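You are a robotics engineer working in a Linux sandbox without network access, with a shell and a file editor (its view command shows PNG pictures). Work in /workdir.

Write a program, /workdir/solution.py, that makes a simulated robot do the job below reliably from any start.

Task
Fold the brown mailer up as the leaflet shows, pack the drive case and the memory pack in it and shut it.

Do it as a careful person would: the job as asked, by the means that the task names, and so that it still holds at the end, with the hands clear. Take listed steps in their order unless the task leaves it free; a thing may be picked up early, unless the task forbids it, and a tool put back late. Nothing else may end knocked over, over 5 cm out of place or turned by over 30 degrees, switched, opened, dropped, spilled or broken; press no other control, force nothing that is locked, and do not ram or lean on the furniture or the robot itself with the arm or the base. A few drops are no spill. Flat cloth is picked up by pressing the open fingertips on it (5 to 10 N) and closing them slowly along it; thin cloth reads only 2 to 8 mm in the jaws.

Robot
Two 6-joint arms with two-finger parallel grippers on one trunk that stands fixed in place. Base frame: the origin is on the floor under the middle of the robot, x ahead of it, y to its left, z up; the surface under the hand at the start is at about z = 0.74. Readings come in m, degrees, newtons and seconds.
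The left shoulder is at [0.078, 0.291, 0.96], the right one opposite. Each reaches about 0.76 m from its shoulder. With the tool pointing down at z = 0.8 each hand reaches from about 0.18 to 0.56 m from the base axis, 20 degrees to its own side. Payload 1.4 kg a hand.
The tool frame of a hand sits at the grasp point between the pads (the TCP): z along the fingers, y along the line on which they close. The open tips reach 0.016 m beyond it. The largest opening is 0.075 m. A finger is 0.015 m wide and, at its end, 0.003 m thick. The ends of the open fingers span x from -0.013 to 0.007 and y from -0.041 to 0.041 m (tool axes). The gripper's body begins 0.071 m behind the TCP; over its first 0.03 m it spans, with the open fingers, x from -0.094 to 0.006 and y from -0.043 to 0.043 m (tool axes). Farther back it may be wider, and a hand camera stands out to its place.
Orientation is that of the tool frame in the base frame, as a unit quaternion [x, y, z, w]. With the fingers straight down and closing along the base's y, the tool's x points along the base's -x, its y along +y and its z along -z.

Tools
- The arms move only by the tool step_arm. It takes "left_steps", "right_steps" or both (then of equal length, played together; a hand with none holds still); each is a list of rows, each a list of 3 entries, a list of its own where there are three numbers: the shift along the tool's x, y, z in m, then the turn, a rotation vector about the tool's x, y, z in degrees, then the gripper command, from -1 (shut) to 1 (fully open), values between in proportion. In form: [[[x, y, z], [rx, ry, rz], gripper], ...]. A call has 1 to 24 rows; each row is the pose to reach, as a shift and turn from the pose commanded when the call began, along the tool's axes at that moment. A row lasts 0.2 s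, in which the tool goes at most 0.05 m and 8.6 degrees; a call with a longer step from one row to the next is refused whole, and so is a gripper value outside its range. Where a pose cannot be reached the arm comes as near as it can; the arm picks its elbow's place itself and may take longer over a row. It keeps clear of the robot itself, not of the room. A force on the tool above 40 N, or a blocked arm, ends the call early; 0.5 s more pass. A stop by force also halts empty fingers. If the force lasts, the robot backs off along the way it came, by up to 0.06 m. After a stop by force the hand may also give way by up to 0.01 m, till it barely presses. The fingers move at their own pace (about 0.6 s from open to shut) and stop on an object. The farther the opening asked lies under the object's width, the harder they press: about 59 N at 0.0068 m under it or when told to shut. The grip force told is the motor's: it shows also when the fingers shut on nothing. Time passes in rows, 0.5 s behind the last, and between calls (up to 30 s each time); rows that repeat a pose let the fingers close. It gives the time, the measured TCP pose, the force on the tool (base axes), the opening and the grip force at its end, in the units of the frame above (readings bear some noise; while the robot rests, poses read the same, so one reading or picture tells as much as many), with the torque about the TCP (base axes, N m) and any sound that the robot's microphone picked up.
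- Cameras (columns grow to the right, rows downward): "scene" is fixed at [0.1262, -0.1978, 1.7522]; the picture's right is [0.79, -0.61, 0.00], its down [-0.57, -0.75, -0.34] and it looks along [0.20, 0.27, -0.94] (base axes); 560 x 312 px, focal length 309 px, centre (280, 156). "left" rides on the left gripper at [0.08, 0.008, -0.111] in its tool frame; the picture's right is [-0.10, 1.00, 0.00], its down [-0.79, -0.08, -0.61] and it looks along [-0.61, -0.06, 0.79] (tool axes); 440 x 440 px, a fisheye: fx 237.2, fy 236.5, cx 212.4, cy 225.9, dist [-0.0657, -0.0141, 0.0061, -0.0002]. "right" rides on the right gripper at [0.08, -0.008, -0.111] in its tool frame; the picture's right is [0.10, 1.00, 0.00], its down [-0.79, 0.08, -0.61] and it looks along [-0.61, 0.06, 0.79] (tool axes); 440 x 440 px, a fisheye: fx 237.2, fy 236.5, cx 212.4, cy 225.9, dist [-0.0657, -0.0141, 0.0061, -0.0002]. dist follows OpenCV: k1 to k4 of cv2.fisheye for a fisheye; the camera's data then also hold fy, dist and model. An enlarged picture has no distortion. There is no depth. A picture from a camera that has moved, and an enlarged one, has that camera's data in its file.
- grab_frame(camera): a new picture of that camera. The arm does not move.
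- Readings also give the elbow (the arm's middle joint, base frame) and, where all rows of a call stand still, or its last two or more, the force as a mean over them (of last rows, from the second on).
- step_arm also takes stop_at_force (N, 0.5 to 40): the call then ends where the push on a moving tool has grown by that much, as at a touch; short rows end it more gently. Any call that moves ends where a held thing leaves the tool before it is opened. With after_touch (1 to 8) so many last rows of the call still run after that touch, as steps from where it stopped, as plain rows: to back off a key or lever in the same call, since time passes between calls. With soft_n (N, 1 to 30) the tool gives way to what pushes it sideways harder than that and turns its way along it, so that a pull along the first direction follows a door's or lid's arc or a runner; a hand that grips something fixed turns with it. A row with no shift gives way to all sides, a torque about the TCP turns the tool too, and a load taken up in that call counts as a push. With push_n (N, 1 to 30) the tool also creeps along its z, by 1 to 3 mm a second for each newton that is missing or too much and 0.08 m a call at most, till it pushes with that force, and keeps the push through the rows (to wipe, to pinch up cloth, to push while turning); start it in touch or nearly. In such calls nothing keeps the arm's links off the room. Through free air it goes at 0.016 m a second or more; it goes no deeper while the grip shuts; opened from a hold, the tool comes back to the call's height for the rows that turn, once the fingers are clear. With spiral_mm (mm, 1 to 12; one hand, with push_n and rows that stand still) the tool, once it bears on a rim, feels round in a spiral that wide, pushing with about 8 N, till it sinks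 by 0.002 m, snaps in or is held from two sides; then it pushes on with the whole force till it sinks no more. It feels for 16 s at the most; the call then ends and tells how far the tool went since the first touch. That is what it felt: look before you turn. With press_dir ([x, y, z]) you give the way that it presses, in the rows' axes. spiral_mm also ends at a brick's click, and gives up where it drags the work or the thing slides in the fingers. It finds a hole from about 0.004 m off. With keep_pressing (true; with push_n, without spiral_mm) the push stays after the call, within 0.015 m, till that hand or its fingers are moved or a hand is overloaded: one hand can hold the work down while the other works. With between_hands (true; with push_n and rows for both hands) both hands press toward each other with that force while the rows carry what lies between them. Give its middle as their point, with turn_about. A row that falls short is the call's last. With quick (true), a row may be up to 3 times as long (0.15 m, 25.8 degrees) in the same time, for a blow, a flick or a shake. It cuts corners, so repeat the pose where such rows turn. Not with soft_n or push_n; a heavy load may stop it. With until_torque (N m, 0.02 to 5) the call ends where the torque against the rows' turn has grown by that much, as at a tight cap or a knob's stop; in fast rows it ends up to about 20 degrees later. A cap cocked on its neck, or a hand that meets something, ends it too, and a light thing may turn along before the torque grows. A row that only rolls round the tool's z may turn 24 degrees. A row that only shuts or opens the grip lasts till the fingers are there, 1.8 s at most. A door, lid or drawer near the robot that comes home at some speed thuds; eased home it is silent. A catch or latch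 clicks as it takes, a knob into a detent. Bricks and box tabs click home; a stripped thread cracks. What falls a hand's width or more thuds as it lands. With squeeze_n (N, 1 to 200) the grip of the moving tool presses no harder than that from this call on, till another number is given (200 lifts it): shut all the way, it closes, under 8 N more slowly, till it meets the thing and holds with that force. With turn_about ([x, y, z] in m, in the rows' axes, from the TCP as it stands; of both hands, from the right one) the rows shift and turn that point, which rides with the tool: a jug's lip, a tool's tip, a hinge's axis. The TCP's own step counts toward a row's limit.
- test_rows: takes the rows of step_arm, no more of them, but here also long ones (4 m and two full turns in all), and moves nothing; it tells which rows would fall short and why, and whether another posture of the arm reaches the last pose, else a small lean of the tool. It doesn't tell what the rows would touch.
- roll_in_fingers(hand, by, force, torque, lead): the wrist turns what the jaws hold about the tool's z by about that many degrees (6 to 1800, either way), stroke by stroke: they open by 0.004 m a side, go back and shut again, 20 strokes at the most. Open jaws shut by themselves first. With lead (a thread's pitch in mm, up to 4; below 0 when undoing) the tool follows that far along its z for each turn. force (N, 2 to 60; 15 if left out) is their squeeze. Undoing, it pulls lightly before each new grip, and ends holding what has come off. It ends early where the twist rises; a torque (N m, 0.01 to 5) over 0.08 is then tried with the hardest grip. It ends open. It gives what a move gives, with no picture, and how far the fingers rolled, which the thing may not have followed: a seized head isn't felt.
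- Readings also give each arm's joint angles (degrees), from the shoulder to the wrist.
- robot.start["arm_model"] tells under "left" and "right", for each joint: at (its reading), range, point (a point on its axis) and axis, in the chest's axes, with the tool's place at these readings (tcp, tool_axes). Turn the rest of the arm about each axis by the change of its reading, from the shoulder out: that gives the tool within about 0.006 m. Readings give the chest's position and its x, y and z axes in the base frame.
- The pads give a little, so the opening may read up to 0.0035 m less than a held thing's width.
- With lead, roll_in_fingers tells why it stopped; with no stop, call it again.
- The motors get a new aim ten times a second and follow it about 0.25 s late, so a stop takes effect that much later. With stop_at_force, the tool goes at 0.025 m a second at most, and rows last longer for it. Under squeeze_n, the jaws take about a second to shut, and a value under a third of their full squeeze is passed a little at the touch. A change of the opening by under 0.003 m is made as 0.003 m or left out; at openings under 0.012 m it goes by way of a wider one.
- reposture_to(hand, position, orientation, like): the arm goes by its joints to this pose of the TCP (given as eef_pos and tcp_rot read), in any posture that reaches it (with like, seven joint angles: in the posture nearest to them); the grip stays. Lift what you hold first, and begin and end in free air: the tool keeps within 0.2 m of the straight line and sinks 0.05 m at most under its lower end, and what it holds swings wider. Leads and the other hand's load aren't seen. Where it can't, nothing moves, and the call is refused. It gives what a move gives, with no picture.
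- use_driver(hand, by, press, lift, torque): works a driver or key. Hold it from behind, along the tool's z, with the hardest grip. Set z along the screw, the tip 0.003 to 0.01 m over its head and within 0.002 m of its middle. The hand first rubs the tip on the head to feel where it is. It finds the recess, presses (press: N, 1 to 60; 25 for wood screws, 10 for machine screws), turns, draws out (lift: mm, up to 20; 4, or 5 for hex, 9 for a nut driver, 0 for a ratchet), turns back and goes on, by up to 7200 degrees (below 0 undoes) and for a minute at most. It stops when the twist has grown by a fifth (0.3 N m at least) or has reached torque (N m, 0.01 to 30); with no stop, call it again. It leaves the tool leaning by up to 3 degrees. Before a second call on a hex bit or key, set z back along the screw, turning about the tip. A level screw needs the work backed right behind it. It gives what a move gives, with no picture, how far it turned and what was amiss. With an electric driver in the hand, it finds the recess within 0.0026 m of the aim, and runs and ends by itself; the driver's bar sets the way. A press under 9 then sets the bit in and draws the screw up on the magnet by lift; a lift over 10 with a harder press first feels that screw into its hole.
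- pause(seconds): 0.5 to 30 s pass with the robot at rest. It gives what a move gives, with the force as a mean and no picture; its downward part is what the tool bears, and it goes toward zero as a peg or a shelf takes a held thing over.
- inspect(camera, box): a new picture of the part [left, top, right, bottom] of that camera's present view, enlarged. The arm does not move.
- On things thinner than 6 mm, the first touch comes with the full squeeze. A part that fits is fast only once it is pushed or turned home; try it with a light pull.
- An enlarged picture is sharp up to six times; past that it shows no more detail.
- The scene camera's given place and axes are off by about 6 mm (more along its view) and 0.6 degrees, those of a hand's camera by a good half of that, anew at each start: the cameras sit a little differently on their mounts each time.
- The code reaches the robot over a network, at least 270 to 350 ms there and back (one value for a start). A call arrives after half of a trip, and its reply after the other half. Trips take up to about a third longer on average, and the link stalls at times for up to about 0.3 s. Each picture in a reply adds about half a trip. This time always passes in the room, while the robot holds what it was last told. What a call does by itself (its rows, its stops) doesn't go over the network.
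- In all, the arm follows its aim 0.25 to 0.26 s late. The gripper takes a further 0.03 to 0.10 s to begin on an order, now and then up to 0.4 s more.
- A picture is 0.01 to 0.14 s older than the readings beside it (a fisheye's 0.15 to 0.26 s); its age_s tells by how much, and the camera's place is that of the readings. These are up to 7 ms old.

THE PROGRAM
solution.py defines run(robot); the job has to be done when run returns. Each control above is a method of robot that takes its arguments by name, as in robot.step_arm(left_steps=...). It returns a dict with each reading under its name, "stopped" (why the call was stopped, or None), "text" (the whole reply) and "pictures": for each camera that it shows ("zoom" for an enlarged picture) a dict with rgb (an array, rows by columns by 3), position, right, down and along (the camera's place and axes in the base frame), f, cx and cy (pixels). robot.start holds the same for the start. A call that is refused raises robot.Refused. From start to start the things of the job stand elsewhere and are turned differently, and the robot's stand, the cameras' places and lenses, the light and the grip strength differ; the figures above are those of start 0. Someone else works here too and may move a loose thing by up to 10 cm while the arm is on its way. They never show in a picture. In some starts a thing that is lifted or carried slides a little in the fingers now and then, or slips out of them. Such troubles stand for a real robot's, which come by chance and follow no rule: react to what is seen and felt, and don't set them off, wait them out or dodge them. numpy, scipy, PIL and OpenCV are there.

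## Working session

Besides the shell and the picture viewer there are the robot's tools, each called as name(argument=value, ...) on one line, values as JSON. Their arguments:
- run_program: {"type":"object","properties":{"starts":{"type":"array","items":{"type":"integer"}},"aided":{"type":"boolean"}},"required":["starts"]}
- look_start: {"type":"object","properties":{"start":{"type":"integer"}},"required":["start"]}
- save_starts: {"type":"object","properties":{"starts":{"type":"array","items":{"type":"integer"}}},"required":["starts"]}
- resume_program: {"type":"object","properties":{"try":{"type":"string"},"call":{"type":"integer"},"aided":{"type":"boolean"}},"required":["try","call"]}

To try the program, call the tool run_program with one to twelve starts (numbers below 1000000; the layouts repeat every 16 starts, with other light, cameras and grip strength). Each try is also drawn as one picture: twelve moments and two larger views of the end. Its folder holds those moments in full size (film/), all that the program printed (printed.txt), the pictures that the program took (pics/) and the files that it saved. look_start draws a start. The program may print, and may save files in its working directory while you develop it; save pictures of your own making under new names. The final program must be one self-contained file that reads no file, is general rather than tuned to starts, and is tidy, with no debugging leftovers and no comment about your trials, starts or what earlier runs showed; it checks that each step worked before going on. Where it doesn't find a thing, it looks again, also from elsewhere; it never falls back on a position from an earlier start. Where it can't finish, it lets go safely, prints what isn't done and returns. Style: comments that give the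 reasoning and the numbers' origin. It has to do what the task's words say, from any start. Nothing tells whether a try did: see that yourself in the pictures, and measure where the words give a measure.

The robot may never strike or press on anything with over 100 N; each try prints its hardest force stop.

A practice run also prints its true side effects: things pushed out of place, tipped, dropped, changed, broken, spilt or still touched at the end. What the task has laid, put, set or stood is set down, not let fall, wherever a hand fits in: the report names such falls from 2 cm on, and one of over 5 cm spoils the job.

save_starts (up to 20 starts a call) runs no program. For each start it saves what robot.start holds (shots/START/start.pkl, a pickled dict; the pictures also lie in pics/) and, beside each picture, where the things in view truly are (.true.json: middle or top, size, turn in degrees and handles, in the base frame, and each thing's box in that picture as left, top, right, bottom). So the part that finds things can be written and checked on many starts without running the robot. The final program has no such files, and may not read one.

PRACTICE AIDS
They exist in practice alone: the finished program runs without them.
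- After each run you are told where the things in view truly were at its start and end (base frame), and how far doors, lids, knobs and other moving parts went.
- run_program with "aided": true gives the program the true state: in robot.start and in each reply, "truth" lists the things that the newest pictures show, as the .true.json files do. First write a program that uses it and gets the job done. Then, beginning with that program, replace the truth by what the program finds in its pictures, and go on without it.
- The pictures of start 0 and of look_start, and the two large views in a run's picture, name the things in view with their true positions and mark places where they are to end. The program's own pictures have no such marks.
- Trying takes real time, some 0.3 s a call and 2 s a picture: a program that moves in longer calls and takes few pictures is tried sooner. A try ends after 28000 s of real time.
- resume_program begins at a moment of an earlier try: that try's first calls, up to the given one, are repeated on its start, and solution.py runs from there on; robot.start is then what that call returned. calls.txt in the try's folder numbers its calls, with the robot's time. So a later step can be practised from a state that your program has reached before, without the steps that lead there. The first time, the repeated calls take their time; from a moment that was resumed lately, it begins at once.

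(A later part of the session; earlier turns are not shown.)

```bash
cd /workdir && cat dev/src/75_job.py dev/devutil.py
```

```text
class Job:
    RIDGE = 160.0       # where a side's inner wall bends away from the outer one

    def __init__(self, rig, box):
        self.rig, self.box = rig, box
        self.arm = {1: rig.left, -1: rig.right}
        self.holder = self.in_hand = None

    def way(self, side, v):
        """A direction given in the mailer's frame for the left side, in the base frame."""
        return self.box.frame[:3, :3] @ np.multiply(v, (1, side, 1))

    def reach(self, side, T, grip=None):
        """The way to T through free air."""
        arm = self.arm[side]
        arm.grip = arm.grip if grip is None else grip
        return free_way(self.rig, arm, T, self.box.points())

    def go(self, side, T, grip=None):
        self.rig.move({self.arm[side]: self.reach(side, T, grip)})

    def come_down(self, side, T, force, grip, above=30):
        """Bring the fingertips down to T from above and press there."""
        over = shifted(T, above * Z)
        self.rig.move({self.arm[side]: self.reach(side, over, grip) + [over] + stroke(over, T, 7)
                       + [(T, -f * Z) for f in steps(0, force, 6)]})

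    def hold_floor(self, side, spot, heading, lean, toward, force):
        self.come_down(side, self.box.hand(side, (*spot, THICK), heading, lean, toward), force, SHUT)

    def force_on(self, arm, T, way, first, most, travel):
        """Press harder along `way` till the fingertips have got `travel` mm on; then ease off."""
        start, force = arm.tip(), first
        while force < most and (arm.tip() - start) @ way < travel:
            force += 1
            self.rig.move({arm: [(T, force * way)] * 2})
            note(self.rig,self.box,arm,f'{force} {(arm.tip() - start) @ way:.1f}')
        self.rig.move({arm: [(T, (force - 1) * way)]})
        return force - 1

    def took(self, side):
        """Note how the mailer sits in the hand that has just shut on it."""
        arm = self.arm[side]
        arm.goal = arm.loaded_pose()
        self.holder, self.in_hand = arm, inv(arm.goal) @ self.box.frame

    def track(self):
        """The mailer's place goes with the hand that holds it."""
        if self.holder:
            T = self.holder.loaded_pose()
            F, grip = T @ self.in_hand, inv(self.in_hand)[:3, 3]
            yaw = np.arctan2(F[1, 0] - F[0, 1], F[0, 0] + F[1, 1]) / DEG
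            self.box.place = np.r_[(T[:3, 3] - rot(Z, yaw) @ grip)[:2], yaw]

    def against(self, T, force):
        """The holding hand's waypoint that takes up a force of the other hand's tips at T."""
        arm, level = self.holder, force * (1, 1, 0)
        lever = (apply(T, TIP * Z) - apply(arm.goal, TIP * Z)) / 1000
        return arm.goal, np.r_[arm.load[2] * Z - 0.7 * level, -0.7 * cross(lever, level) * Z]

    def push(self, arm, path):
        """Move through (pose, force, grip) waypoints while the holding hand braces."""
        paths = {arm: path}
        if self.holder:
            paths[self.holder] = [self.against(T, force) for T, force, _ in path]
        self.rig.move(paths)
        self.track()

    def bend(self, arm, at, first, last, force, most, lead=20):
        """Push a panel round its crease; at(angle) gives the pose, the way to push and the grip.

        The arm is as soft as the card, so the command stays just ahead of the angle that the
        hand has truly reached, and the force grows as long as the hand trails.
        Returns the angle reached and the force that took.
        """
        reached = aim = first
        for _ in range(int(abs(last - first) / lead) + 12):
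            goal = min(last, max(aim, reached + lead))
            self.push(arm, [(T, force * way, grip) for T, way, grip in map(at, steps(aim, goal, 8))])
            aim, now = goal, arm.loaded_pose()
            tips = [apply(at(a)[0], TIP * Z) for a in (aim, aim - 10)]
            way = at(aim - 5)[1]
            lag = (tips[0] - apply(now, TIP * Z)) @ way
            reached = aim - 10 * lag / ((tips[0] - tips[1]) @ way)
            note(self.rig,self.box,arm,f'{aim:.0f} {reached:.0f} F{force:.1f}')
            if reached > last - 4 or (force >= most and (aim == last or aim - reached > lead)):
                break
            force = np.clip(force + np.clip(0.25 * lag, -1, 1.2), 0, most)
        return reached, force

    def open_side(self, side, push=7.0, top=90):
        """Bend a flat side's inner wall up by the friction of one pad on its edge."""
        rig, arm, out = self.rig, self.arm[side], self.way(side, Y)

        def at(deg, extra=0.0):
            v, z = polar(59.8 + extra, deg)
            return self.box.hand(side, (0, self.RIDGE + v, z), 0, 5, -90, PAD)

        def load(deg, radial, lift):
            return self.way(side, rot(X, deg) @ (0, -radial, lift))

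        self.come_down(side, at(0, 7), 2.5, OPEN)
        path = [(T, -2.5 * Z) for T in stroke(arm.goal, at(0), 3)]
        path += [(at(0), load(0, f, -2.5)) for f in steps(0, push, 1.5)]
        path += [(at(a), load(a, push, min(2, 0.5 + a / 15))) for a in steps(0, top, 5)]
        rig.move({arm: path})
        note(rig,self.box,arm,'top',PAD*(1,side,1))
        # Go back with the card as it springs, so that the pad does not slip off under load.
        back = top - 45
        path = [(at(a), load(a, push, 0)) for a in steps(top, back, 9)]
        path += [(at(back), load(back, f, 0)) for f in steps(push, 0, 2.5)]
        rig.move({arm: path + [at(back, e) for e in (8, 20, 35)]})

    def pinch_side(self, side, depth=32, lean=42):
        """Take a side's bent-up inner wall by its faces."""
        rig, arm, box = self.rig, self.arm[side], self.box
        bent = box.fold["top", side] + box.fold["inner", side]
        v, z = polar(62 - depth, max(bent, 90 - lean))
        T = box.hand(side, (0, self.RIDGE + v, z + 1), 0, lean, -90)
        before = shifted(T, self.way(side, (0, *polar(depth + 15, bent))) + (polar(62 - depth, bent)[1] - z) * Z)
        arm.grip = grip_for(26)
        rig.move({arm: self.reach(side, before) + stroke(before, T, 10) + [(T, NO_LOAD, SHUT)] * 5})

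    def tipped(self, corner, sideways, forward):
        """The motion that tips the lying mailer up about a corner: left side and lid go up."""
        M = self.box.frame
        R = rot(-Y, forward) @ rot(X, sideways)
        return M @ pose(corner - R @ corner, R) @ inv(M)

    def let_go(self, side, by=45):
        arm = self.arm[side]
        arm.grip = grip_for(24)
        self.rig.move({arm: [arm.goal] * 3 + stroke(arm.goal, arm.goal @ pose(-by * Z), 15)})

    def lid_finger(self, deg, r, hinge=54):
        """The right hand's shut fingers behind the lid, which stands at `deg` to the table."""
        u, z = polar(r, deg)
        du, dz = polar(7, deg - 90)
        toward, lean = np.interp(deg, (0, 100), (-75, -98)), np.interp(deg, (60, 110), (78, 60))
        return self.box.hand(-1, (hinge + u + du, 47, z + dz), toward + 90, lean, toward)

    def dwell(self, seconds=6):
        self.rig.take(self.rig.robot.pause(seconds=seconds))

    def get_under_lid(self):
        rig, box, left, right = self.rig, self.box, self.rig.left, self.rig.right
        flat = left.goal
        high = self.tipped(np.array([-48, -220, 0]), 9.5, 15) @ flat
        rested = self.tipped(np.array([-115, 0, 0]), 0, 10) @ flat
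        under = self.lid_finger(11, 289, -54)
        beside = shifted(under, self.way(-1, (0, 50, 0)))
        right.grip = SHUT
        rig.move({left: stroke(flat, high, 12), right: rig.swing(right, shifted(beside, self.way(-1, (0, 30, 50))))})
        peek(rig,box,'tilted') if 0 else print(tstr(rig.robot.grab_frame(camera='scene')))
        rig.move({right: stroke(right.goal, beside, 20) + stroke(beside, under, 12)})
        rig.move({left: stroke(high, rested, 8)})
        note(rig,box,right,'rested')
        self.let_go(1)
        rise(rig, left, 50)

    def crease_front(self, top=80):
        rig, box, left, right = self.rig, self.box, self.rig.left, self.rig.right
        self.hold_floor(1, (-80, 45), -88, 28, -55, 16)
        note(rig,box,left,'hold')
        def at(a):
            return self.lid_finger(a, 289, -54)
        rig.move({right: [at(a) for a in steps(10, top, 4)]})
        self.dwell(4)
        note(rig,box,right,top)
        rig.move({right: [at(a) for a in steps(top, 12, 6)]})
        note(rig,box,right,'down')
        # The wall springs up under the finger, which goes with it and then off its edge.
        T = left.goal
        path = [(T, -f * Z) for f in (11, 7, 4)]
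        for a in steps(0, 45, 7):
            u, z = polar(26, a)
            path.append((shifted(T, self.way(1, (26 - u, 0, z))), -3 * (1 - a / 45) * Z))
        rig.move({left: path + stroke(path[-1][0], shifted(path[-1][0], self.way(1, (10, 0, 50))), 15)})

    def crease_back(self, top=65):
        rig, box, left, right = self.rig, self.box, self.rig.left, self.rig.right
        self.hold_floor(1, (-10, 0), -90, 25, -80, 16)
        note(rig,box,left,'hold')
        rig.move({right: [self.lid_finger(a, 181) for a in steps(19, top, 4)]})
        self.dwell(3)
        note(rig,box,right,top)
        rig.move({right: [self.lid_finger(a, 181) for a in steps(top, top - 42, 6)]})
        rig.move({right: stroke(right.goal, shifted(right.goal, self.way(-1, (15, 75, 0))), 15)})

    def front_finger(self, deg, r=47):
        """The left hand's shut fingers against the outside of the front wall."""
        u, z = polar(r, deg)
        du, dz = polar(3, deg - 90)
        return self.box.hand(1, (-54 - u - du, 55, z + dz), -90, 35, np.interp(deg, (50, 110), (-50, -85)))

    def overfold_front(self, extra):
        rig, box, left = self.rig, self.box, self.rig.left
        now, top = box.fold["front"], 138
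        start = max(now - 24, 14)
        before = shifted(self.front_finger(start), self.way(1, (-22, 5, 0)))
        rig.move({left: self.reach(1, before, SHUT) + stroke(before, self.front_finger(start), 8)})
        def push(a, f):
            return self.front_finger(a), self.way(1, rot(Y, a) @ (0, 0, f))
        rig.move({left: [push(a, min(4.5, (a - now + 12) / 10)) for a in steps(start, top, 7)]
                  + [push(top, f) for f in (5.5, 6.5, 6.5)]})
        note(rig,box,left,top)
        force = self.force_on(left, *push(top, 1), 6.5, 18, extra * 47 * DEG)
        self.dwell(8)
        note(rig,box,left,top)
        rig.move({left: [push(top, f) for f in steps(force, 3, 3)] + [push(a, 0) for a in steps(top, 62, 10)]})

    def back_finger(self, deg):
        return self.lid_finger(deg, np.interp(deg, (90, 135), (181, 70)))

    def overfold_back(self, extra):
        rig, box, right = self.rig, self.box, self.rig.right
        now, top = box.fold["back"], 138
        first = self.back_finger(now - 9)
        beside = shifted(first, self.way(-1, (0, 70, 0)))
        rig.move({right: self.reach(-1, beside, SHUT) + stroke(beside, first, 15)})
        def push(a, f):
            return self.back_finger(a), self.way(1, rot(-Y, a * 1.1) @ (0, 0, f))
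        path = [push(a, np.interp(a, (now, 90, 135), (0, 1.3, 3.3)))
                for a in (*steps(now - 9, 90, 5), *steps(90, top, 3))]
        rig.move({right: path + [push(top, 4.5)] * 2})
        note(rig,box,right,top)
        force = self.force_on(right, *push(top, 1), 4.5, 14, extra * 70 * DEG)
        self.dwell(8)
        note(rig,box,right,top)
        rig.move({right: [push(top, f) for f in steps(force, 1, 3)] + [push(a, 0) for a in steps(top, 72, 5)]})
        rig.move({right: stroke(right.goal, shifted(right.goal, self.way(-1, (10, 110, 0))), 20)})

    def pinch_front(self, side, press=6.0):
        """Take the standing front wall from above; that holds the mailer and keeps the wall up."""
        rig, arm, box = self.rig, self.arm[side], self.box
        T = box.hand(side, (-54.5, 57, 40), -90, 31, -90)
        over, arm.grip = T @ pose(-60 * Z), grip_for(56)
        rig.move({arm: self.reach(side, over) + [over] + stroke(over, T, 12) + [(T, NO_LOAD, SHUT)] * 6})
        box.fold["front"] = 90

    def press(self, side, force):
        arm = self.arm[side]
        self.rig.move({arm: [(arm.goal, -force * f * Z) for f in (0.5, 1)]})

    def carry(self, side, place):
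        """Slide the mailer, held in one hand, to `place`."""
        rig, arm, box = self.rig, self.arm[side], self.box
        rig.move({arm: [F @ inv(self.in_hand) for F in stroke(box.frame, on_table(*place), 10, 3)]})
        self.track()

    def ear_finger(self, wall, side, deg, clear=0.0):
        """Shut fingers against the outside of an ear that is folded by `deg`."""
        ear, along = (wall + " ear", side), np.interp(deg, (85, 125), (126, 133))
        spot = (-82 if wall == "front" else 69, side * along, -4 - clear)
        at = apply(self.box.panel_poses({ear: deg}, np.eye(4))[ear], spot) * (1, side, 1)
        if wall == "front":
            return self.box.hand(side, at, -85, 46, -80)
        return self.box.hand(side, at, np.interp(deg, (0, 118, 146), (-12, 32, 46)), 50,
                             np.interp(deg, (0, 118, 146), (-100, -56, -42)))

    def fold_ear(self, wall, side, top):
        rig, arm = self.rig, self.arm[side]
        now = self.box.fold[wall + " ear", side]
        first = self.ear_finger(wall, side, now, 14)
        before = shifted(first, self.way(side, (0, 45, 35)))
        arm.grip = SHUT
        rig.move({arm: self.reach(side, before) + stroke(before, first, 15)})
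        def push(deg):
            T, ahead = (self.ear_finger(wall, side, deg, c) for c in (0, -1))
            return T, 1.6 * (ahead - T)[:3, 3]
        for aa in (steps(now, 45, 9), steps(45, 90, 9), steps(90, top, 9)):
            rig.move({arm: [push(a) for a in aa]})
            note(rig,self.box,arm,aa[-1])
        self.dwell(5)
        note(rig,self.box,arm,'dwelt')
        path = [self.ear_finger(wall, side, a) for a in steps(top, 75, 12)]
        rig.move({arm: path + stroke(path[-1], shifted(path[-1], self.way(side, (0, 65, 55))), 20)})

    def side_hand(self, side, v, z, opening, lean):
        """Fingers across a side wall, the end of the outer one's pad at (v, z)."""
        T = self.box.hand(side, (-22, v, z), 0, lean, -90, (0, opening / 2, TIP))
        tip = apply(T, (0, side * opening / 2, TIP))
        R = rot(self.way(1, -Y), np.interp(v, (105, 145), (18, 0)))
        return pose(tip - R @ tip, R) @ T

    def side_rows(self, side, rows):
        """Waypoints from rows of (v, z, opening, lean, push along v, push along z)."""
        return [(self.side_hand(side, *row[:4]), self.way(side, (0, *row[4:])), grip_for(row[2]))
                for row in rows]

    def get_under_side(self, side):
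        """Slide the shut fingers along the table till they are under the outer wall."""
        rig, arm = self.rig, self.arm[side]
        first = self.side_hand(side, 238, 6, 0, 50)
        over = shifted(first, 60 * Z)
        rig.move({arm: self.reach(side, over, SHUT) + stroke(over, first, 15) + self.side_rows(side, [
            (v, 6, 0, 50, np.interp(v, (150, 180), (-2, 0)), 0) for v in steps(238, 150, 11)])})

    def roll_side(self, side):
        rig, arm, box = self.rig, self.arm[side], self.box
        up = []
        for a in steps(8, 92, 7):
            (v, z), (dv, dz) = polar(53, a), polar(1, a + 90)
            up.append((93 + v - 4 * dv, 1.4 + z - 4 * dz, 0, 53, 2.5 * dv, 2.5 * dz))
        rig.move({arm: self.side_rows(side, up)})
        self.dwell(3); peek(rig,box,'up',arm.name)

        def by_inner(v, z, opening, lean, *push):
            dv, dz = polar(opening, -lean)
            return (v + dv, z + dz, opening, lean, *push)

        rig.move({arm: self.side_rows(side, [
            by_inner(96, z, g, 55, -2, 1.3) for z, g in ((60, 6), (68, 14), (75, 20), (81, 25), (86, 29), (86, 29))])})
        note(rig,box,arm,'risen',(0,-side*arm.opening/2,TIP))
        over = []
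        for a in steps(84, 215, 8):
            (v, z), lean = polar(23, a), np.interp(a, (140, 215), (55, 0))
            opening = 29 if a < 150 else (0.5 - v) / np.cos(lean * DEG)
            dv, dz = polar(np.interp(a, (84, 110), (3, 6.5)), a + 90)
            over.append(by_inner(93 + v, 62.6 + z, opening, lean, min(dv, -1), dz))
        for i in range(0,len(over),4):
            rig.move({arm: self.side_rows(side, over[i:i+4])}); note(rig,box,arm,i,(0,-side*arm.opening/2,TIP))
        deep = self.side_hand(side, 95, 17, 32, 0)
        rig.move({arm: [(T, NO_LOAD, grip_for(32)) for T in stroke(arm.goal, deep, 6)]})
        note(rig,box,arm,'deep',(0,side*arm.opening/2,TIP))
        rig.move({arm: [(self.side_hand(side, 95, 17, g, 0), NO_LOAD, SHUT) for g in (24, 15, 9, 9, 9)]})
        note(rig,box,arm,f'shut {arm.opening}')
        return 7 < arm.opening < 10.5

    def follow(self, side):
        """Take the mailer's place from the hand that clamps one of its double walls."""
        box, T = self.box, self.arm[side].loaded_pose()
        across = T[:2, 1] * np.sign(T[:2, 1] @ box.frame[:2, 1])
        at = apply(T, (0, 0, -8))
        u = apply(inv(box.frame), at)[0]
        yaw = np.arctan2(-across[0], across[1]) / DEG
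        box.place = np.r_[(at - rot(Z, yaw) @ (u, side * 89.8, 0))[:2], yaw]
        print('follow',box.place,u)

    def click_tabs(self, side):
        rig, arm, heard = self.rig, self.arm[side], self.rig.clicks

        def rocked(deg, torque, force):
            T = self.side_hand(side, 95 + 0.8 * deg, 17, 9 + 0.8 * deg, -deg)
            return T, np.r_[-force * Z, torque * side * self.way(1, X)]

        rig.move({arm: [rocked(0, 0, f) for f in (0, 0, 5, 10, 15, 20)]}, squeeze_n=18)
        for deg, torque in ((1, 0.5), (2, 0.9), (4, 1.0), (6, 1.0), (9, 1.0)):
            rig.move({arm: [rocked(deg, torque, 20)] * 2})
            note(rig,self.box,arm,deg)
            if rig.clicks > heard:
                break
        rig.move({arm: [rocked(0, torque * f, 20 * f) for f in (0.7, 0.4, 0, 0)]})
        rig.move({arm: [arm.goal] * 2}, squeeze_n=200)
        return rig.clicks > heard

    def nudge_lid(self, side):
        """Push the lid upright by a wing, so that the back wall stands as steep as it can."""
        rig, arm = self.rig, self.arm[side]
        beside, behind, ahead = (self.box.hand(side, (u, v, 122), 0, 55, -90)
                                 for u, v in ((105, 165), (105, 108), (48, 108)))
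        arm.grip = SHUT
        rig.move({arm: self.reach(side, beside) + stroke(beside, behind, 20) + stroke(behind, ahead, 8)
                  + stroke(ahead, blend(ahead, behind, 0.6), 6) + stroke(blend(ahead, behind, 0.6), beside, 20)})

    def seat_ridge(self, side):
        """Let go of a clicked side and press on its ridge, which takes the tabs all the way in."""
        rig, arm = self.rig, self.arm[side]
        T = self.side_hand(side, 89.5, 64, 0, 0)
        over = shifted(T, 24 * Z)
        rig.move({arm: [(arm.goal, NO_LOAD, grip_for(26))] * 3 + stroke(arm.goal, over, 18)
                  + [(over, NO_LOAD, SHUT)] * 3 + stroke(over, T, 6)
                  + [(T, -f * Z) for f in (4, 8, 12, 16, 16, 16, 10, 4, 0)] + stroke(T, over, 12)})

    def pinch_lid(self, side):
        """Take the upright lid by one wing, with the fingertips reaching past the wing's crease."""
        rig, arm = self.rig, self.arm[side]
        T = self.box.hand(side, (57, 66, 98), -90, 70, -90)
        before, arm.grip = shifted(T, self.way(side, (0, 85, 20))), grip_for(44)
        rig.move({arm: self.reach(side, before) + stroke(before, T, 15) + [(T, NO_LOAD, SHUT)] * 6})

    def flap_hand(self, deg, r, clear=0.0):
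        """The open left hand, its near finger on the outside of the flap, the far one behind the lid."""
        P = self.box.panel_poses({"flap": deg}, np.eye(4))["flap"]
        opening = 54
        T = self.box.hand(1, apply(P, (219.5 + r, 25, -clear)), -90, 45, -90, (0, -opening / 2, TIP))
        return T, self.box.frame[:3, :3] @ P[:3, 2], grip_for(opening)

    def fold_flap(self):
        rig, left = self.rig, self.rig.left
        first, _, left.grip = self.flap_hand(0, 41, 20)
        before = shifted(first, self.way(1, (0, 20, 35)))
        rig.move({left: self.reach(1, before) + stroke(before, first, 15) + [self.flap_hand(0, 41, 11)[0]]})
        return self.bend(left, lambda a: self.flap_hand(a, 41, np.interp(a, (0, 90, 130), (5, 3, 0))), 0, 150, 4, 10)

    def clamp_flap(self):
        rig, left = self.rig, self.rig.left
        at = apply(self.box.panel_poses(None, np.eye(4))["lid"], (219.5 - 36, 25, 2 * THICK))
        T = self.box.hand(1, at, -90, 45, -90)
        rig.move({left: [(P, NO_LOAD, SHUT) for P in stroke(left.goal, T, 4) + [T] * 4]}, squeeze_n=25)
        note(rig,self.box,left,f'clamp {left.opening}')

    def wing_push(self, side, deg, clear=0.0):
        P = self.box.panel_poses({("wing", side): deg}, np.eye(4))["wing", side]
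        at = apply(P, (157, side * 121, -5 - clear)) * (1, side, 1)
        toward = np.interp(deg, (0, 118), (-102, -56))
        return self.box.hand(side, at, toward + 88, 50, toward), self.box.frame[:3, :3] @ P[:3, 2], SHUT

    def lid_push(self, deg, clear=0.0, force=0.0):
        P = self.box.panel_poses({"lid": deg}, np.eye(4))["lid"]
        at = apply(P, (203, -35, -5 - clear)) * (1, -1, 1)
        toward = np.interp(deg, (30, 80), (-100, -85))
        return self.box.hand(-1, at, toward + 90, 50, toward), force * self.box.frame[:3, :3] @ P[:3, 2]

    def fold_wing(self, side, top):
        rig, arm = self.rig, self.arm[side]
        first = self.wing_push(side, 0, 14)[0]
        before = shifted(first, self.way(side, (0, 45, 30)))
        rig.move({arm: self.reach(side, before, SHUT) + stroke(before, first, 15)})
        self.bend(arm, lambda a: self.wing_push(side, a), 0, top, 3, 8)
        self.dwell(4); note(rig,self.box,arm,'dwelt')
        path = [self.wing_push(side, a)[0] for a in steps(top, 55, 12)]
        path += stroke(path[-1], shifted(path[-1], self.way(side, (0, 55, 30))), 20)
        self.push(arm, [(T, NO_LOAD, SHUT) for T in path])


def grip_for(opening):
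    return opening / 37.5 - 1
# ---- development helpers
import pickle, base64
np.set_printoptions(precision=1,suppress=True,linewidth=200)
def tname(k):
    if isinstance(k,tuple): return 'brown mailer '+('left ' if k[1]>0 else 'right ')+{'outer':'outer wall','top':'wall top','inner':'inner wall','wing':'lid wing'}.get(k[0],k[0])
    return 'brown mailer '+{'front':'front wall','back':'back wall','flap':'tuck flap'}.get(k,k)
def short(k): return (k[0].replace('front ear','fe').replace('back ear','be')+('L' if k[1]>0 else 'R')) if isinstance(k,tuple) else k
def truth_of(r): return {t['name']:t for t in r.get('truth',[])}
def tstr(r,all=False):
    T=truth_of(r); m=T.get('brown mailer')
    s=f"[{m['centre'][0]*1000:.0f} {m['centre'][1]*1000:.0f} {m['centre'][2]*1000:.0f} y{m['yaw']+90:.0f} t{m['tilt']}] " if m else ''
    new=[k for k in PANELS if tname(k) in T and (all or abs(T[tname(k)]['now']-SEEN.get(k,0))>0.9)]
    SEEN.update({k:T[tname(k)]['now'] for k in new})
    return s+' '.join(f"{short(k)}={SEEN[k]:.0f}" for k in new)
SEEN={}
def true_place(r):
    T=truth_of(r); m=T['brown mailer']; return np.array([m['centre'][0]*1000,m['centre'][1]*1000,m['yaw']+90.])
def save_state(rig,name,**kw):
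    pickle.dump(dict(arms=[a.__dict__ for a in rig.arms],**kw),open(name+'.pkl','wb'))
def load_state(robot,blob):
    d=pickle.loads(base64.b64decode(blob)); rig=Rig.__new__(Rig); rig.robot=robot; rig.reply=robot.start; rig.arms=[]
    for x in d['arms']:
        a=Arm.__new__(Arm); a.__dict__.update(x); rig.arms.append(a)
    rig.left,rig.right=rig.arms
    return rig,d
def true_frame(r):
    T=truth_of(r); m=T.get('brown mailer')
    if not m: return None
    A=[(0,0)];B=[m['centre'][:2]]
    for k,p in (('front',(-54,0)),('back',(54,0)),(('outer',1),(0,93)),(('outer',-1),(0,-93))):
        if tname(k) in T: A.append(p);B.append(T[tname(k)]['pivot'][:2])
    A=np.array(A,float);B=np.array(B)*1000; a=A-A.mean(0);b=B-B.mean(0); y0=(m['yaw']+90)*DEG
    yaw=np.degrees(np.arctan2((a[:,0]*b[:,1]-a[:,1]*b[:,0]).sum()+8000*np.sin(y0),(a*b).sum()+8000*np.cos(y0)))
    return on_table(*(B.mean(0)-rot(Z,yaw)[:2,:2]@A.mean(0)),yaw)
def from_truth(box,r):
    F=true_frame(r)
    if F is not None:
        if not hasattr(box,'G'): box.G=box.frame@inv(F)
        F=box.G@F; box.place=np.r_[F[:2,3],np.degrees(np.arctan2(F[1,0],F[0,0]))]
    T=truth_of(r)
    for k in box.fold:
        if tname(k) in T: box.fold[k]=T[tname(k)]['now']
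def peek(rig,box,label='',cam='scene'):
    r=rig.robot.grab_frame(camera=cam); was=box.place.copy(); from_truth(box,r); print(label,box.place,'err',was-box.place,tstr(r))
def note(rig,box,arm,label,pt=(0,0,TIP)):
    print('  ',label,apply(inv(box.frame),apply(arm.true_pose(),pt)),box.frame[:3,:3].T@arm.force,tstr(rig.reply))
def boxed(d):
    b=Mailer.__new__(Mailer); b.__dict__.update(d['box']); return b
def resync(rig,arm):
    rig.take(rig.robot.start); arm.sent,arm.aim,arm.goal=arm.q.copy(),arm.q.copy(),arm.true_pose(); arm.grip=grip_for(arm.opening)
def tab(r,s=1):
    T=truth_of(r)
    try: o,t,i=(T[tname((k,s))]['now'] for k in ('outer','top','inner'))
    except KeyError: return None
    return o,t,i,np.array([93,1.4])+polar(61.2,o)+polar(6.8,o+t)+polar(61.8,o+t+i)
```

```bash
cd /workdir && for f in e23 e26 e29 e30 e31; do echo "#### $f"; cat dev/$f.py; done; cat dev/build.sh dev/last.sh dev/pr.sh dev/off.py dev/clear.py
```

```text
#### e23
def roll(rig,box,J,side):
    arm=J.arm[side]
    first=J.side_hand(side,238,6,0,50); over=shifted(first,60*Z)
    rig.move({arm:rig.swing(arm,over)+stroke(over,first,15)})
    for k,P in enumerate(J.roll_path()):
        n=(24,7,3,3)[k]
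        for i in range(0,len(P),n):
            rig.move({arm:[(J.side_hand(side,*p[:4]),J.way(side,(0,*p[4:])),grip_for(p[2])) for p in P[i:i+n]]})
            note(rig,box,arm,np.round(P[i:i+n][-1][:4]),(0,side*arm.opening/2,TIP))
        if k==1: J.dwell(3); peek(rig,box,'up',arm.name)
    T=J.side_hand(side,89,19,0,0)
    rig.move({arm:[(T,-4*Z,SHUT)]*5}); note(rig,box,arm,'shut'); print(arm.opening)
    rig.move({arm:[(T,NO_LOAD,grip_for(34))]*4+stroke(T,T@pose(-85*Z),20)})
    peek(rig,box,'rolled',arm.name)
def run(robot):
    rig,d=load_state(robot,STATE); L,R=rig.arms; box=boxed(d); J=Job(rig,box)
    from_truth(box,rig.reply)
    J.hold_floor(-1,(0,15),-20,20,-80,20)
    from_truth(box,rig.reply)
    J.open_side(1); peek(rig,box,'opened')
    J.pinch_side(1)
    rise(rig,R,60)
    J.get_under_lid(); peek(rig,box,'under')
    J.crease_front(); peek(rig,box,'front creased')
    J.crease_back(); peek(rig,box,'back creased')
    rise(rig,L,70); rig.move({L:rig.swing(L,box.hand(1,(-90,140,100),-80,30,-70))})
    rise(rig,R,60)
    save_state(rig,'s1',box=box.__dict__)
    J.hold_floor(-1,(20,15),-30,30,-90,26); note(rig,box,R,'hold'); from_truth(box,rig.reply)
    J.overfold_front(148,17); rise(rig,L,70); peek(rig,box,'front')
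    rise(rig,R,80); rig.move({R:rig.swing(R,box.hand(-1,(60,190,130),0,50,-90))})
    J.hold_floor(1,(0,145),0,32,-73,24); note(rig,box,L,'hold'); peek(rig,box,'held')
    J.overfold_back(148,12); peek(rig,box,'back')
    rise(rig,L,70); peek(rig,box,'free')
    save_state(rig,'s2',box=box.__dict__)
    rig.move({R:rig.swing(R,box.hand(-1,(-20,170,150),-60,30,-90))})
    J.pinch_front(-1); peek(rig,box,'pinched')
    J.carry(-1,(420,0,0)); J.press(-1,14); peek(rig,box,'moved')
    J.fold_ear('back',1,146); peek(rig,box,'back ear')
    J.nudge_lid(1); peek(rig,box,'nudged')
    J.fold_ear('front',1,134); peek(rig,box,'front ear')
    save_state(rig,'s3',box=box.__dict__)
    roll(rig,box,J,1)
    save_state(rig,'s4',box=box.__dict__)
#### e26
def roll(rig,box,J,side):
    arm=J.arm[side]
    first=J.side_hand(side,238,6,0,50); over=shifted(first,60*Z)
    rig.move({arm:rig.swing(arm,over)+stroke(over,first,15)})
    for k,P in enumerate(J.roll_path()):
        n=(24,7,3,3)[k]
        for i in range(0,len(P),n):
            rig.move({arm:[(J.side_hand(side,*p[:4]),J.way(side,(0,*p[4:])),grip_for(p[2])) for p in P[i:i+n]]})
            note(rig,box,arm,np.round(P[i:i+n][-1][:4]),(0,side*arm.opening/2,TIP))
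        if k==1: J.dwell(3); peek(rig,box,'up',arm.name)
    T=J.side_hand(side,89,19,0,0)
    rig.move({arm:[(T,-4*Z,SHUT)]*5}); note(rig,box,arm,'shut'); print(arm.opening)
    rig.move({arm:[(T,NO_LOAD,grip_for(34))]*4+stroke(T,T@pose(-85*Z),20)})
    peek(rig,box,'rolled',arm.name)
def run(robot):
    rig,d=load_state(robot,STATE); L,R=rig.arms; box=boxed(d); J=Job(rig,box)
    J.hold_floor(-1,(20,15),-30,30,-90,24); note(rig,box,R,'hold'); from_truth(box,rig.reply)
    J.overfold_front(9); rise(rig,L,30); peek(rig,box,'front')
    rise(rig,R,30); J.go(-1,box.hand(-1,(60,190,130),0,50,-90))
    J.hold_floor(1,(0,145),0,32,-73,24); note(rig,box,L,'hold'); peek(rig,box,'held')
    J.overfold_back(9); peek(rig,box,'back')
    rise(rig,L,70); peek(rig,box,'free')
    save_state(rig,'s2',box=box.__dict__)
    J.pinch_front(-1); peek(rig,box,'pinched')
    J.carry(-1,(420,0,0)); J.press(-1,14); peek(rig,box,'moved')
    J.fold_ear('back',1,146); peek(rig,box,'back ear')
    J.fold_ear('front',1,134); peek(rig,box,'front ear')
    J.nudge_lid(1); peek(rig,box,'nudged')
    save_state(rig,'s3',box=box.__dict__)
#### e29
def run(robot):
    rig,d=load_state(robot,STATE); L,R=rig.arms; box=boxed(d); J=Job(rig,box)
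    J.get_under_side(1); print(R.force)
    J.roll_side(1); print(R.force)
    print(J.click_tabs(1)); print(R.force)
    J.press(-1,0); J.let_go(-1,70); peek(rig,box,'left done')
    J.carry(1,(420,0,0)); J.press(1,10); peek(rig,box,'moved')
    save_state(rig,'s4',box=box.__dict__)
    J.fold_ear('back',-1,146); peek(rig,box,'back ear')
    J.fold_ear('front',-1,134); peek(rig,box,'front ear')
    flat=L.goal; high=J.tipped(np.array([0,94,0]),-12,0)@flat
    rig.move({L:[flat]+stroke(flat,high,12,3)}); peek(rig,box,'tipped'); box.place=np.array([420.,0,0])
    J.get_under_side(-1)
    rig.move({L:stroke(high,flat,12,2)}); J.press(1,12); peek(rig,box,'down')
    save_state(rig,'s5',box=box.__dict__)
    J.roll_side(-1)
    print(J.click_tabs(-1)); peek(rig,box,'right done')
    save_state(rig,'s6',box=box.__dict__)
#### e30
def run(robot):
    rig,d=load_state(robot,STATE); L,R=rig.arms; box=boxed(d); J=Job(rig,box); rig.take(robot.start)
    print(box.place); J.follow(1)
    if J.roll_side(-1):
        print(J.click_tabs(-1))
    J.follow(1); J.follow(-1); peek(rig,box,'right done')
    J.press(1,0); J.follow(1); J.follow(-1); peek(rig,box,'right done')
    save_state(rig,'s6',box=box.__dict__)
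#### e31
def run(robot):
    rig,d=load_state(robot,STATE); L,R=rig.arms; box=boxed(d); J=Job(rig,box); rig.take(robot.start)
    J.let_go(1,70); J.took(-1)
    J.carry(-1,(400,0,0)); J.press(-1,8); peek(rig,box,'carried')
    save_state(rig,'s7',box=box.__dict__)
    J.fold_wing(1,115); peek(rig,box,'wing')
    J.press(-1,0); J.track(); J.let_go(-1,70); J.holder=None; peek(rig,box,'free')
    J.pinch_lid(-1); peek(rig,box,f'lid {R.opening}'); J.took(-1); J.press(-1,6)
    if J.fold_flap()[0]<140: return
    peek(rig,box,'flap')
    T=R.goal; R.grip=grip_for(20); rig.move({R:[T]*3+stroke(T,shifted(T,J.way(-1,(0,90,20))),20)}); peek(rig,box,'R off')
    J.clamp_flap(); peek(rig,box,'clamped'); J.took(1); J.press(1,6)
    if L.opening<3: return
    save_state(rig,'s8',box=box.__dict__)
    J.fold_wing(-1,115); peek(rig,box,'wing')
    H=inv(box.panel_poses()['lid'])@L.goal
    rig.move({L:[(box.panel_poses({'lid':a})['lid']@H,-3*Z) for a in steps(0,48,4)]}); peek(rig,box,'leant')
    a0=box.fold['lid']; first=J.lid_push(a0,25)[0]
    if a0<35: return
    rig.move({R:J.reach(-1,first,SHUT)+[J.lid_push(a0,c)[0] for c in (18,10,4)]+[J.lid_push(a0,0,2)]})
    T=L.goal; L.grip=grip_for(40); rig.move({L:[T]*3+stroke(T,T@pose(-65*Z),15)},squeeze_n=200); peek(rig,box,'handed')
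    J.go(1,box.hand(1,(-40,190,120),-60,30,-90))
    save_state(rig,'s9',box=box.__dict__)
    for a in steps(a0,92,8):
        rig.move({R:[J.lid_push(a-4,0,2.5),J.lid_push(a,0,2.5)]}); note(rig,box,R,a)
    for f in (5,8,12):
        rig.move({R:[J.lid_push(92,0,f)]*2}); note(rig,box,R,f)
    J.dwell(6)
    rig.move({R:[J.lid_push(92,0,f) for f in (8,4,0)]+[J.lid_push(a) for a in steps(92,45,6)]}); peek(rig,box,'free')
    J.dwell(10); peek(rig,box,'later')
#!/bin/bash
# build.sh experiment.py [state.pkl]
cd /workdir
cat dev/src/[1-8]*.py dev/devutil.py > solution.py
if [ -n "$2" ]; then echo "STATE='$(base64 -w0 $2)'" >> solution.py; fi
cat $1 >> solution.py
python3 -m py_compile solution.py
#!/bin/bash
# last.sh cols scale [n last pictures] [run dir]: montage of the program's pictures
cd /workdir; d=${4:-$(ls -dt runs/*/ | head -1)}
python3 dev/mont.py pics/m.png $1 $2 $(ls $d/pics/*.png | tail -${3:-8})
#!/bin/bash
# pr.sh [regex of truth items to drop] : last run's print, shortened
d=$(ls -dt /workdir/runs/*/ | head -1)
sed -E "s/ (${1:-xx})[LR]?=-?[0-9]+//g" $d/printed.txt | cut -c1-190
# offline access to the sources
import glob,pickle
exec(''.join(open(f).read() for f in sorted(glob.glob('/workdir/dev/src/[1-8]*.py')))+open('/workdir/dev/devutil.py').read())
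def offline(path):
    class Rb: start={}
    return load_state(Rb,base64.b64encode(open(path,'rb').read()))
# offline clearance checks: exec after off.py
from scipy.spatial import cKDTree
def box_pts(x0,x1,y0,y1,z0,z1,st=8):
    g=[np.linspace(a,b,max(2,int((b-a)/st)+1)) for a,b in ((x0,x1),(y0,y1),(z0,z1))]
    P=np.stack(np.meshgrid(*g,indexing='ij'),-1).reshape(-1,3)
    return P[(P[:,0]==x0)|(P[:,0]==x1)|(P[:,1]==y0)|(P[:,1]==y1)|(P[:,2]==z0)|(P[:,2]==z1)]
def _finger():
    out=[]
    for z in np.r_[np.arange(16,-30,-2.),np.arange(-30,-72,-4.)]:
        x0=np.interp(z,[-71,-50,-28,16],[-94,-94,-48,-5]); t=np.interp(z,[-71,-62,-45,-16,-9,16],[30,30,21,8.7,6.4,2.4])
        for x in np.linspace(x0,6.5,max(3,int((6.5-x0)/4))): out+=[(x,0,z),(x,t,z)]
    return np.array(out)
FING=_finger()
BODY=np.r_[box_pts(-94,6,-48,48,-105,-71),box_pts(-78,-10,-34,34,-160,-105)]
def hand_parts(arm,T,g):
    cam=np.r_[box_pts(70,100,-16,16,-138,-102)+(0,8*arm.side,0),box_pts(-10,70,-8,8,-135,-118)]
    f=FING+(0,g/2,0); F=np.r_[f,f*(1,-1,1)]; tip=F[:,2]>6
    return {'tip':apply(T,F[tip]),'fing':apply(T,F[~tip]),'body':apply(T,BODY),'cam':apply(T,cam)}
def link_pts(arm,q):
    T,p,a=arm.chain(q+arm.bend(q,arm.way,arm.error)); F=arm.foot(arm.error)
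    L=[p[2],p[3],p[4],apply(T,(-44,0,-150))]
    return apply(F,np.concatenate([np.linspace(a,b,12) for a,b in zip(L,L[1:])]))
def poly_dist(poly,Q):
    a=np.array(poly,float); b=np.roll(a,-1,0); d=b-a
    t=np.clip(((Q[:,None]-a)*d).sum(2)/(d*d).sum(1),0,1); D=np.linalg.norm(Q[:,None]-a-t[...,None]*d,axis=2).min(1)
    up=(a[:,1]>Q[:,1:2])!=(b[:,1]>Q[:,1:2]); xx=a[:,0]+(Q[:,1:2]-a[:,1])*d[:,0]/np.where(d[:,1]==0,1e-9,d[:,1])
    return np.where((up&(Q[:,:1]<xx)).sum(1)%2==1,-D,D)
def panel_gap(box,P,far=40):
    res={}
    for k,T in box.panel_poses(None,getattr(box,'F',None)).items():
        Q=apply(inv(T),P); h=np.abs(Q[:,2]-THICK/2)-THICK/2; near=h<far
        if not near.any(): continue
        d=poly_dist(PANELS[k][3],Q[near,:2]); res[k]=np.hypot(np.maximum(d,0),np.maximum(h[near],0)).min()
    return res
SPH=np.array([(86,7,-121,33),(30,0,-128,30),(-34,0,-60,85),(-35,0,-155,57),(0,-32,0,35),(0,32,0,35)],float)
def body_gap(arm,T):
    P=apply(T,SPH[:,:3]); a=P[:,0]-146; b=np.maximum(P[:,2]-850,798-P[:,2])
    return (np.hypot(np.maximum(a,0),np.maximum(b,0))+np.minimum(np.maximum(a,b),0)-SPH[:,3]).min()
def report(rig,box,hands,label='',lim=8):
    """hands: {arm:(T,opening)}"""
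    s=label; clouds={}
    for arm,(T,g) in hands.items():
        q,m=arm.angles_for(T,getattr(arm,'last',arm.aim))
        if m>1: q,m=arm.angles_for(T,arm.home)
        if m<1: arm.last=q
        parts=hand_parts(arm,T,g); lk=link_pts(arm,q); clouds[arm]=(np.concatenate(list(parts.values())),lk)
        s+=f" | {arm.name[0].upper()} q={np.degrees(q).round().astype(int).tolist()}"+(f" MISS {m:.0f}" if m>1 else '')
        for n,P in parts.items():
            near=[f"{short(k)}:{v:.0f}" for k,v in panel_gap(box,P).items() if v<(lim if n!='tip' else 3)]
            if n!='tip' and P[:,2].min()-TABLE<(lim if n!='fing' else 1): near.append(f"table:{P[:,2].min()-TABLE:.0f}")
            if near: s+=f" {n}({','.join(near)})"
        near=[f"{short(k)}:{v-40:.0f}" for k,v in panel_gap(box,lk,70).items() if v<60]
        if near: s+=f" link({','.join(near)})"
        d=body_gap(arm,T)
        if d<30: s+=f" base:{d:.0f}"
    if len(clouds)==2:
        (A,la),(B,lb)=clouds.values(); ta,tb=cKDTree(A),cKDTree(B)
        s+=f" | hands {ta.query(B)[0].min():.0f} links {min(ta.query(lb)[0].min()-38,tb.query(la)[0].min()-38,cKDTree(la).query(lb)[0].min()-76):.0f}"
    print(s)
def draw(rig,box,hands,name='/workdir/pics/m.png',sc=1.0):
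    ims=[]; c=np.r_[box.place[:2],TABLE]
    for ax in ((-Y,-X,(300,260)),(X,-Z,(300,400)),(-Y,-Z,(300,400))):
        im=np.full((460,600,3),255,np.uint8); pr=lambda P:(np.c_[(P-c)@ax[0],(P-c)@ax[1]]*sc+ax[2]).round().astype(np.int32)
        for arm,(T,g) in hands.items():
            for p in pr(np.concatenate(list(hand_parts(arm,T,g).values()))): cv2.circle(im,tuple(map(int,p)),0,(200,0,0) if arm.side>0 else (0,0,200))
            cv2.polylines(im,[pr(link_pts(arm,arm.angles_for(T,getattr(arm,'last',arm.aim))[0]))],False,(120,120,120),3)
        for k,T in box.panel_poses().items(): cv2.polylines(im,[pr(apply(T,np.c_[np.array(PANELS[k][3]),np.full(len(PANELS[k][3]),1.4)]))],True,(0,110,160),1)
        ims.append(im)
    cv2.imwrite(name,np.hstack(ims))
def _grid(poly,st=5):
    a=np.array(poly,float); lo,hi=a.min(0),a.max(0)
    G=np.stack(np.meshgrid(np.arange(lo[0],hi[0],st),np.arange(lo[1],hi[1],st)),-1).reshape(-1,2)
    G=np.r_[G[poly_dist(poly,G)<0],along_edges([poly+poly[:1]],st)[0]]
    return np.c_[G,np.full(len(G),1.4)]
GRID={k:_grid(p[3]) for k,p in PANELS.items()}
def cloud(folds,skip=()):
    """raised parts of the mailer, in its own frame (with table at TABLE)"""
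    b=Mailer((0,0,0)); out=[np.array([[0,0,-1e3]])]
    for f in folds:
        for k,T in b.panel_poses(f).items():
            if k not in skip: P=apply(T,GRID[k]); out.append(P[P[:,2]>TABLE+5])
    return np.concatenate(out)
def hand_cloud(arm,T,g): return np.concatenate(list(hand_parts(arm,T,g).values()))
def margins(arm,T0,places):
    worst=1e9; base=1e9
    for pl in places:
        T=on_table(*pl)@inv(on_table(0,0,0))@T0; q,m=arm.angles_for(T,arm.home)
        if m>1: return -m,0
        worst=min(worst,np.degrees(np.minimum(q-arm.low,arm.high-q)).min(),np.degrees(q[2])-20)
        A=np.r_[apply(T,[(100,0,-120),(-94,0,-90),(0,45,-90),(0,-45,-90)])]; K=link_pts(arm,q)
        dd=lambda A:np.hypot(np.maximum(A[:,0]-135,0),np.maximum(np.abs(A[:,2]-895)-25,0)).min()
        base=min(base,body_gap(arm,T))
    return worst,base
def search(arm,make,ranges,obst,others=None,g=0,places=((335,0,-15),(430,0,-15)),n=400,cost=lambda x:0,seed=0):
    """make(box,x)->T or list of T; maximise clearance"""
    rng=np.random.default_rng(seed); lo,hi=np.array(ranges,float).T; b=Mailer((0,0,0)); to=cKDTree(obst); th=cKDTree(others) if others is not None else None
    def ev(x,bar):
        Ts=make(b,x); Ts=Ts if isinstance(Ts,list) else [Ts]; c=h=t=99
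        for T in Ts:
            p=hand_parts(arm,T,g); F=p['fing']; Ft=apply(inv(T),F)[:,2]; A=np.r_[p['body'],p['cam']]
            c=min(c,to.query(A,distance_upper_bound=60)[0].min(),(to.query(F,distance_upper_bound=60)[0]*np.maximum(1,40/(16-Ft))).min())
            t=min(t,A[:,2].min()-TABLE-3,((F[:,2]-TABLE)*np.maximum(1,60/(16-Ft))).min())
            if th is not None: h=min(h,th.query(np.r_[A,F],distance_upper_bound=99)[0].min())
        sc=lambda j,bs:min(c/15,t/12,h/40,j/15,bs/30,1.3)+0.02*min(c/15,2)+0.02*min(h/40,2)-cost(x)
        if sc(99,99)<bar: return -9,None
        j,bs=np.min([margins(arm,T,places) for T in Ts],0)
        return sc(j,bs),dict(card=c,table=t,hand=h,joint=j,base=bs)
    best=(-9,None,lo)
    for i in range(n):
        x=rng.uniform(lo,hi) if i<n//2 else np.clip(best[2]+rng.normal(size=len(lo))*(hi-lo)*rng.choice([.02,.06]),lo,hi)
        s,info=ev(x,best[0])
        if s>best[0]: best=(s,info,x)
    print(round(best[0],2),best[2].round(),{k:round(float(v)) for k,v in best[1].items()}); return best[2]

def about(b,a):
    c=np.array([-54,0,1.4]); Rm=rot(-Y,a); b.F=b.frame@pose(c-Rm@c,Rm)
def touching(b,name,P,lo,hi,also=()):
    """largest fold angle (from hi down) at which cloud P touches the panel"""
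    for f in np.arange(hi,lo,-1.):
        b.fold[name]=f; g=panel_gap(b,P)
        if min(g.get(k,9) for k in (name,*also))<0.5: break
    return f
```

```bash
cd /workdir && ls runs/056_start3 runs/056_start3/film pics | head -60; cat runs/056_start3/printed.txt | cut -c1-200
```

```text
pics:
blank.npy
blank.png
leaf.png
m.png
scenes0.png
scenes1.png

runs/056_start3:
calls.txt
film
film.png
pics
printed.txt
s7.pkl
s8.pkl
solution.py

runs/056_start3/film:
00_433s.png
01_433s.png
02_439s.png
03_460s.png
04_464s.png
05_475s.png
06_496s.png
07_499s.png
08_503s.png
09_528s.png
10_532s.png
11_533s.png
carried [403.7   1.7   0. ] err [-0.4  0.5  0.1] [414 0 743 y0 t1] front=91 back=89 feL=90 outerL=90 topL=81 innerL=98 wingL=1 feR=90 outerR=90 topR=81 innerR=100
   20 46 F3.0 [ 27.  123.3 100.3] [ 3.1 -0.7 -0.2] [417 -2 743 y-2 t1] 
   66 77 F2.0 [ 17.2  97.5 104. ] [2.  0.8 1.1] [417 -2 743 y-2 t1] wingL=0
   97 103 F1.0 [ 18.2  79.3 104.4] [ 2.5  1.  -0.5] [414 -2 742 y-1 t0] 
   115 113 F0.0 [ 13.8  72.  102.3] [ 1.9  0.2 -0.6] [414 -2 742 y-1 t0] 
   dwelt [ 13.8  72.  102.3] [ 1.3  0.4 -0.7] [414 -2 742 y-1 t0] 
wing [403.9  -0.3  -1. ] err [-1.9 -0.2  0.1] [414 -2 742 y-1 t0] wingL=-1
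free [403.9  -0.3  -1. ] err [-2.  -0.5  0.2] [414 -2 741 y-1 t0] innerR=98
lid 2.1 [405.7  -0.3  -1.2] err [-1.8 -0.1  0.2] [416 -2 741 y-1 t0] 
   20 18 F4.0 [ 72.   26.  202.4] [ 7.2 -0.1  0.5] [417 -4 742 y0 t0] lid=2 flap=13 wingR=2
   38 24 F4.3 [ 67.5  26.  202.3] [8.6 1.  3.5] [416 -4 742 y1 t0] flap=15
   44 28 F5.5 [ 65.   26.5 201.3] [6.9 0.  5.2] [416 -4 742 y1 t0] lid=4 flap=16
   48 39 F6.7 [ 58.5  26.  196.8] [ 6.7 -0.4  5.3] [416 -4 742 y1 t0] flap=28
   59 81 F7.9 [ 35.5  28.5 178.6] [ 4.  -0.8  4.1] [416 -4 742 y1 t0] flap=72
   101 133 F6.9 [ 31.2  38.  136.1] [-1.3  0.7  0.8] [417 -3 742 y-2 t0] back=90 lid=-0 flap=111 wingR=-0
   150 157 F5.9 [ 52.9  35.2 109.9] [-6.8  0.5 -1.6] [419 -2 742 y-3 t0] flap=142 wingR=-2
flap [408.7  -0.4  -2.7] err [-3.8  0.8  1.6] [419 -2 742 y-3 t0] 
R off [451.   -2.3  -5.9] err [-42.3   1.8   3.2] [461 -4 742 y-6 t0] lid=2 flap=116 wingL=1 wingR=1
   clamp 49.3 [ 45.1  26.5 127. ] [-3.6  0.5  0. ] [466 -11 751 y-8 t3] lid=-1 flap=119
clamped [455.9  -9.5  -7.8] err [-4.8  7.3  1.9] [466 -11 751 y-8 t3] 
   20 28 F3.0 [  36.7 -130.9  101.3] [ 2.3  0.9 -0.8] [443 2 744 y-7 t3] flap=172
   48 43 F2.0 [  24.  -122.    96.5] [ 2.9 -3.4 -2.3] [442 5 744 y-7 t3] wingR=7
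   63 48 F2.9 [  18.2 -118.6   96.9] [ 2.5 -7.  -0.8] [441 8 745 y-6 t3] wingR=14
   68 59 F4.1 [   9.1 -113.8   96.8] [ 3.  -7.7  0.2] [442 10 746 y-6 t5] lid=0 wingR=24
   79 90 F5.3 [-10.6 -95.   97.3] [ 0.4 -3.3 -3.2] [451 11 745 y-4 t4] wingR=56
   110 114 F4.3 [-15.2 -63.1  95.9] [-2.4 -2.1 -1.7] [460 4 744 y-2 t3] wingR=95
   dwelt [-15.2 -63.   95.9] [-2.2 -0.7 -2.1] [460 0 744 y-2 t2] wingR=99
wing [441.5   4.8  -3.9] err [14.  -0.4 -2.6] [452 3 741 y-4 t0] lid=-2 wingR=42
leant [441.8 -15.6  -8.6] err [-0.3 20.4  4.8] [452 -17 758 y-9 t18] lid=29 wingL=2 topR=89 wingR=38
```

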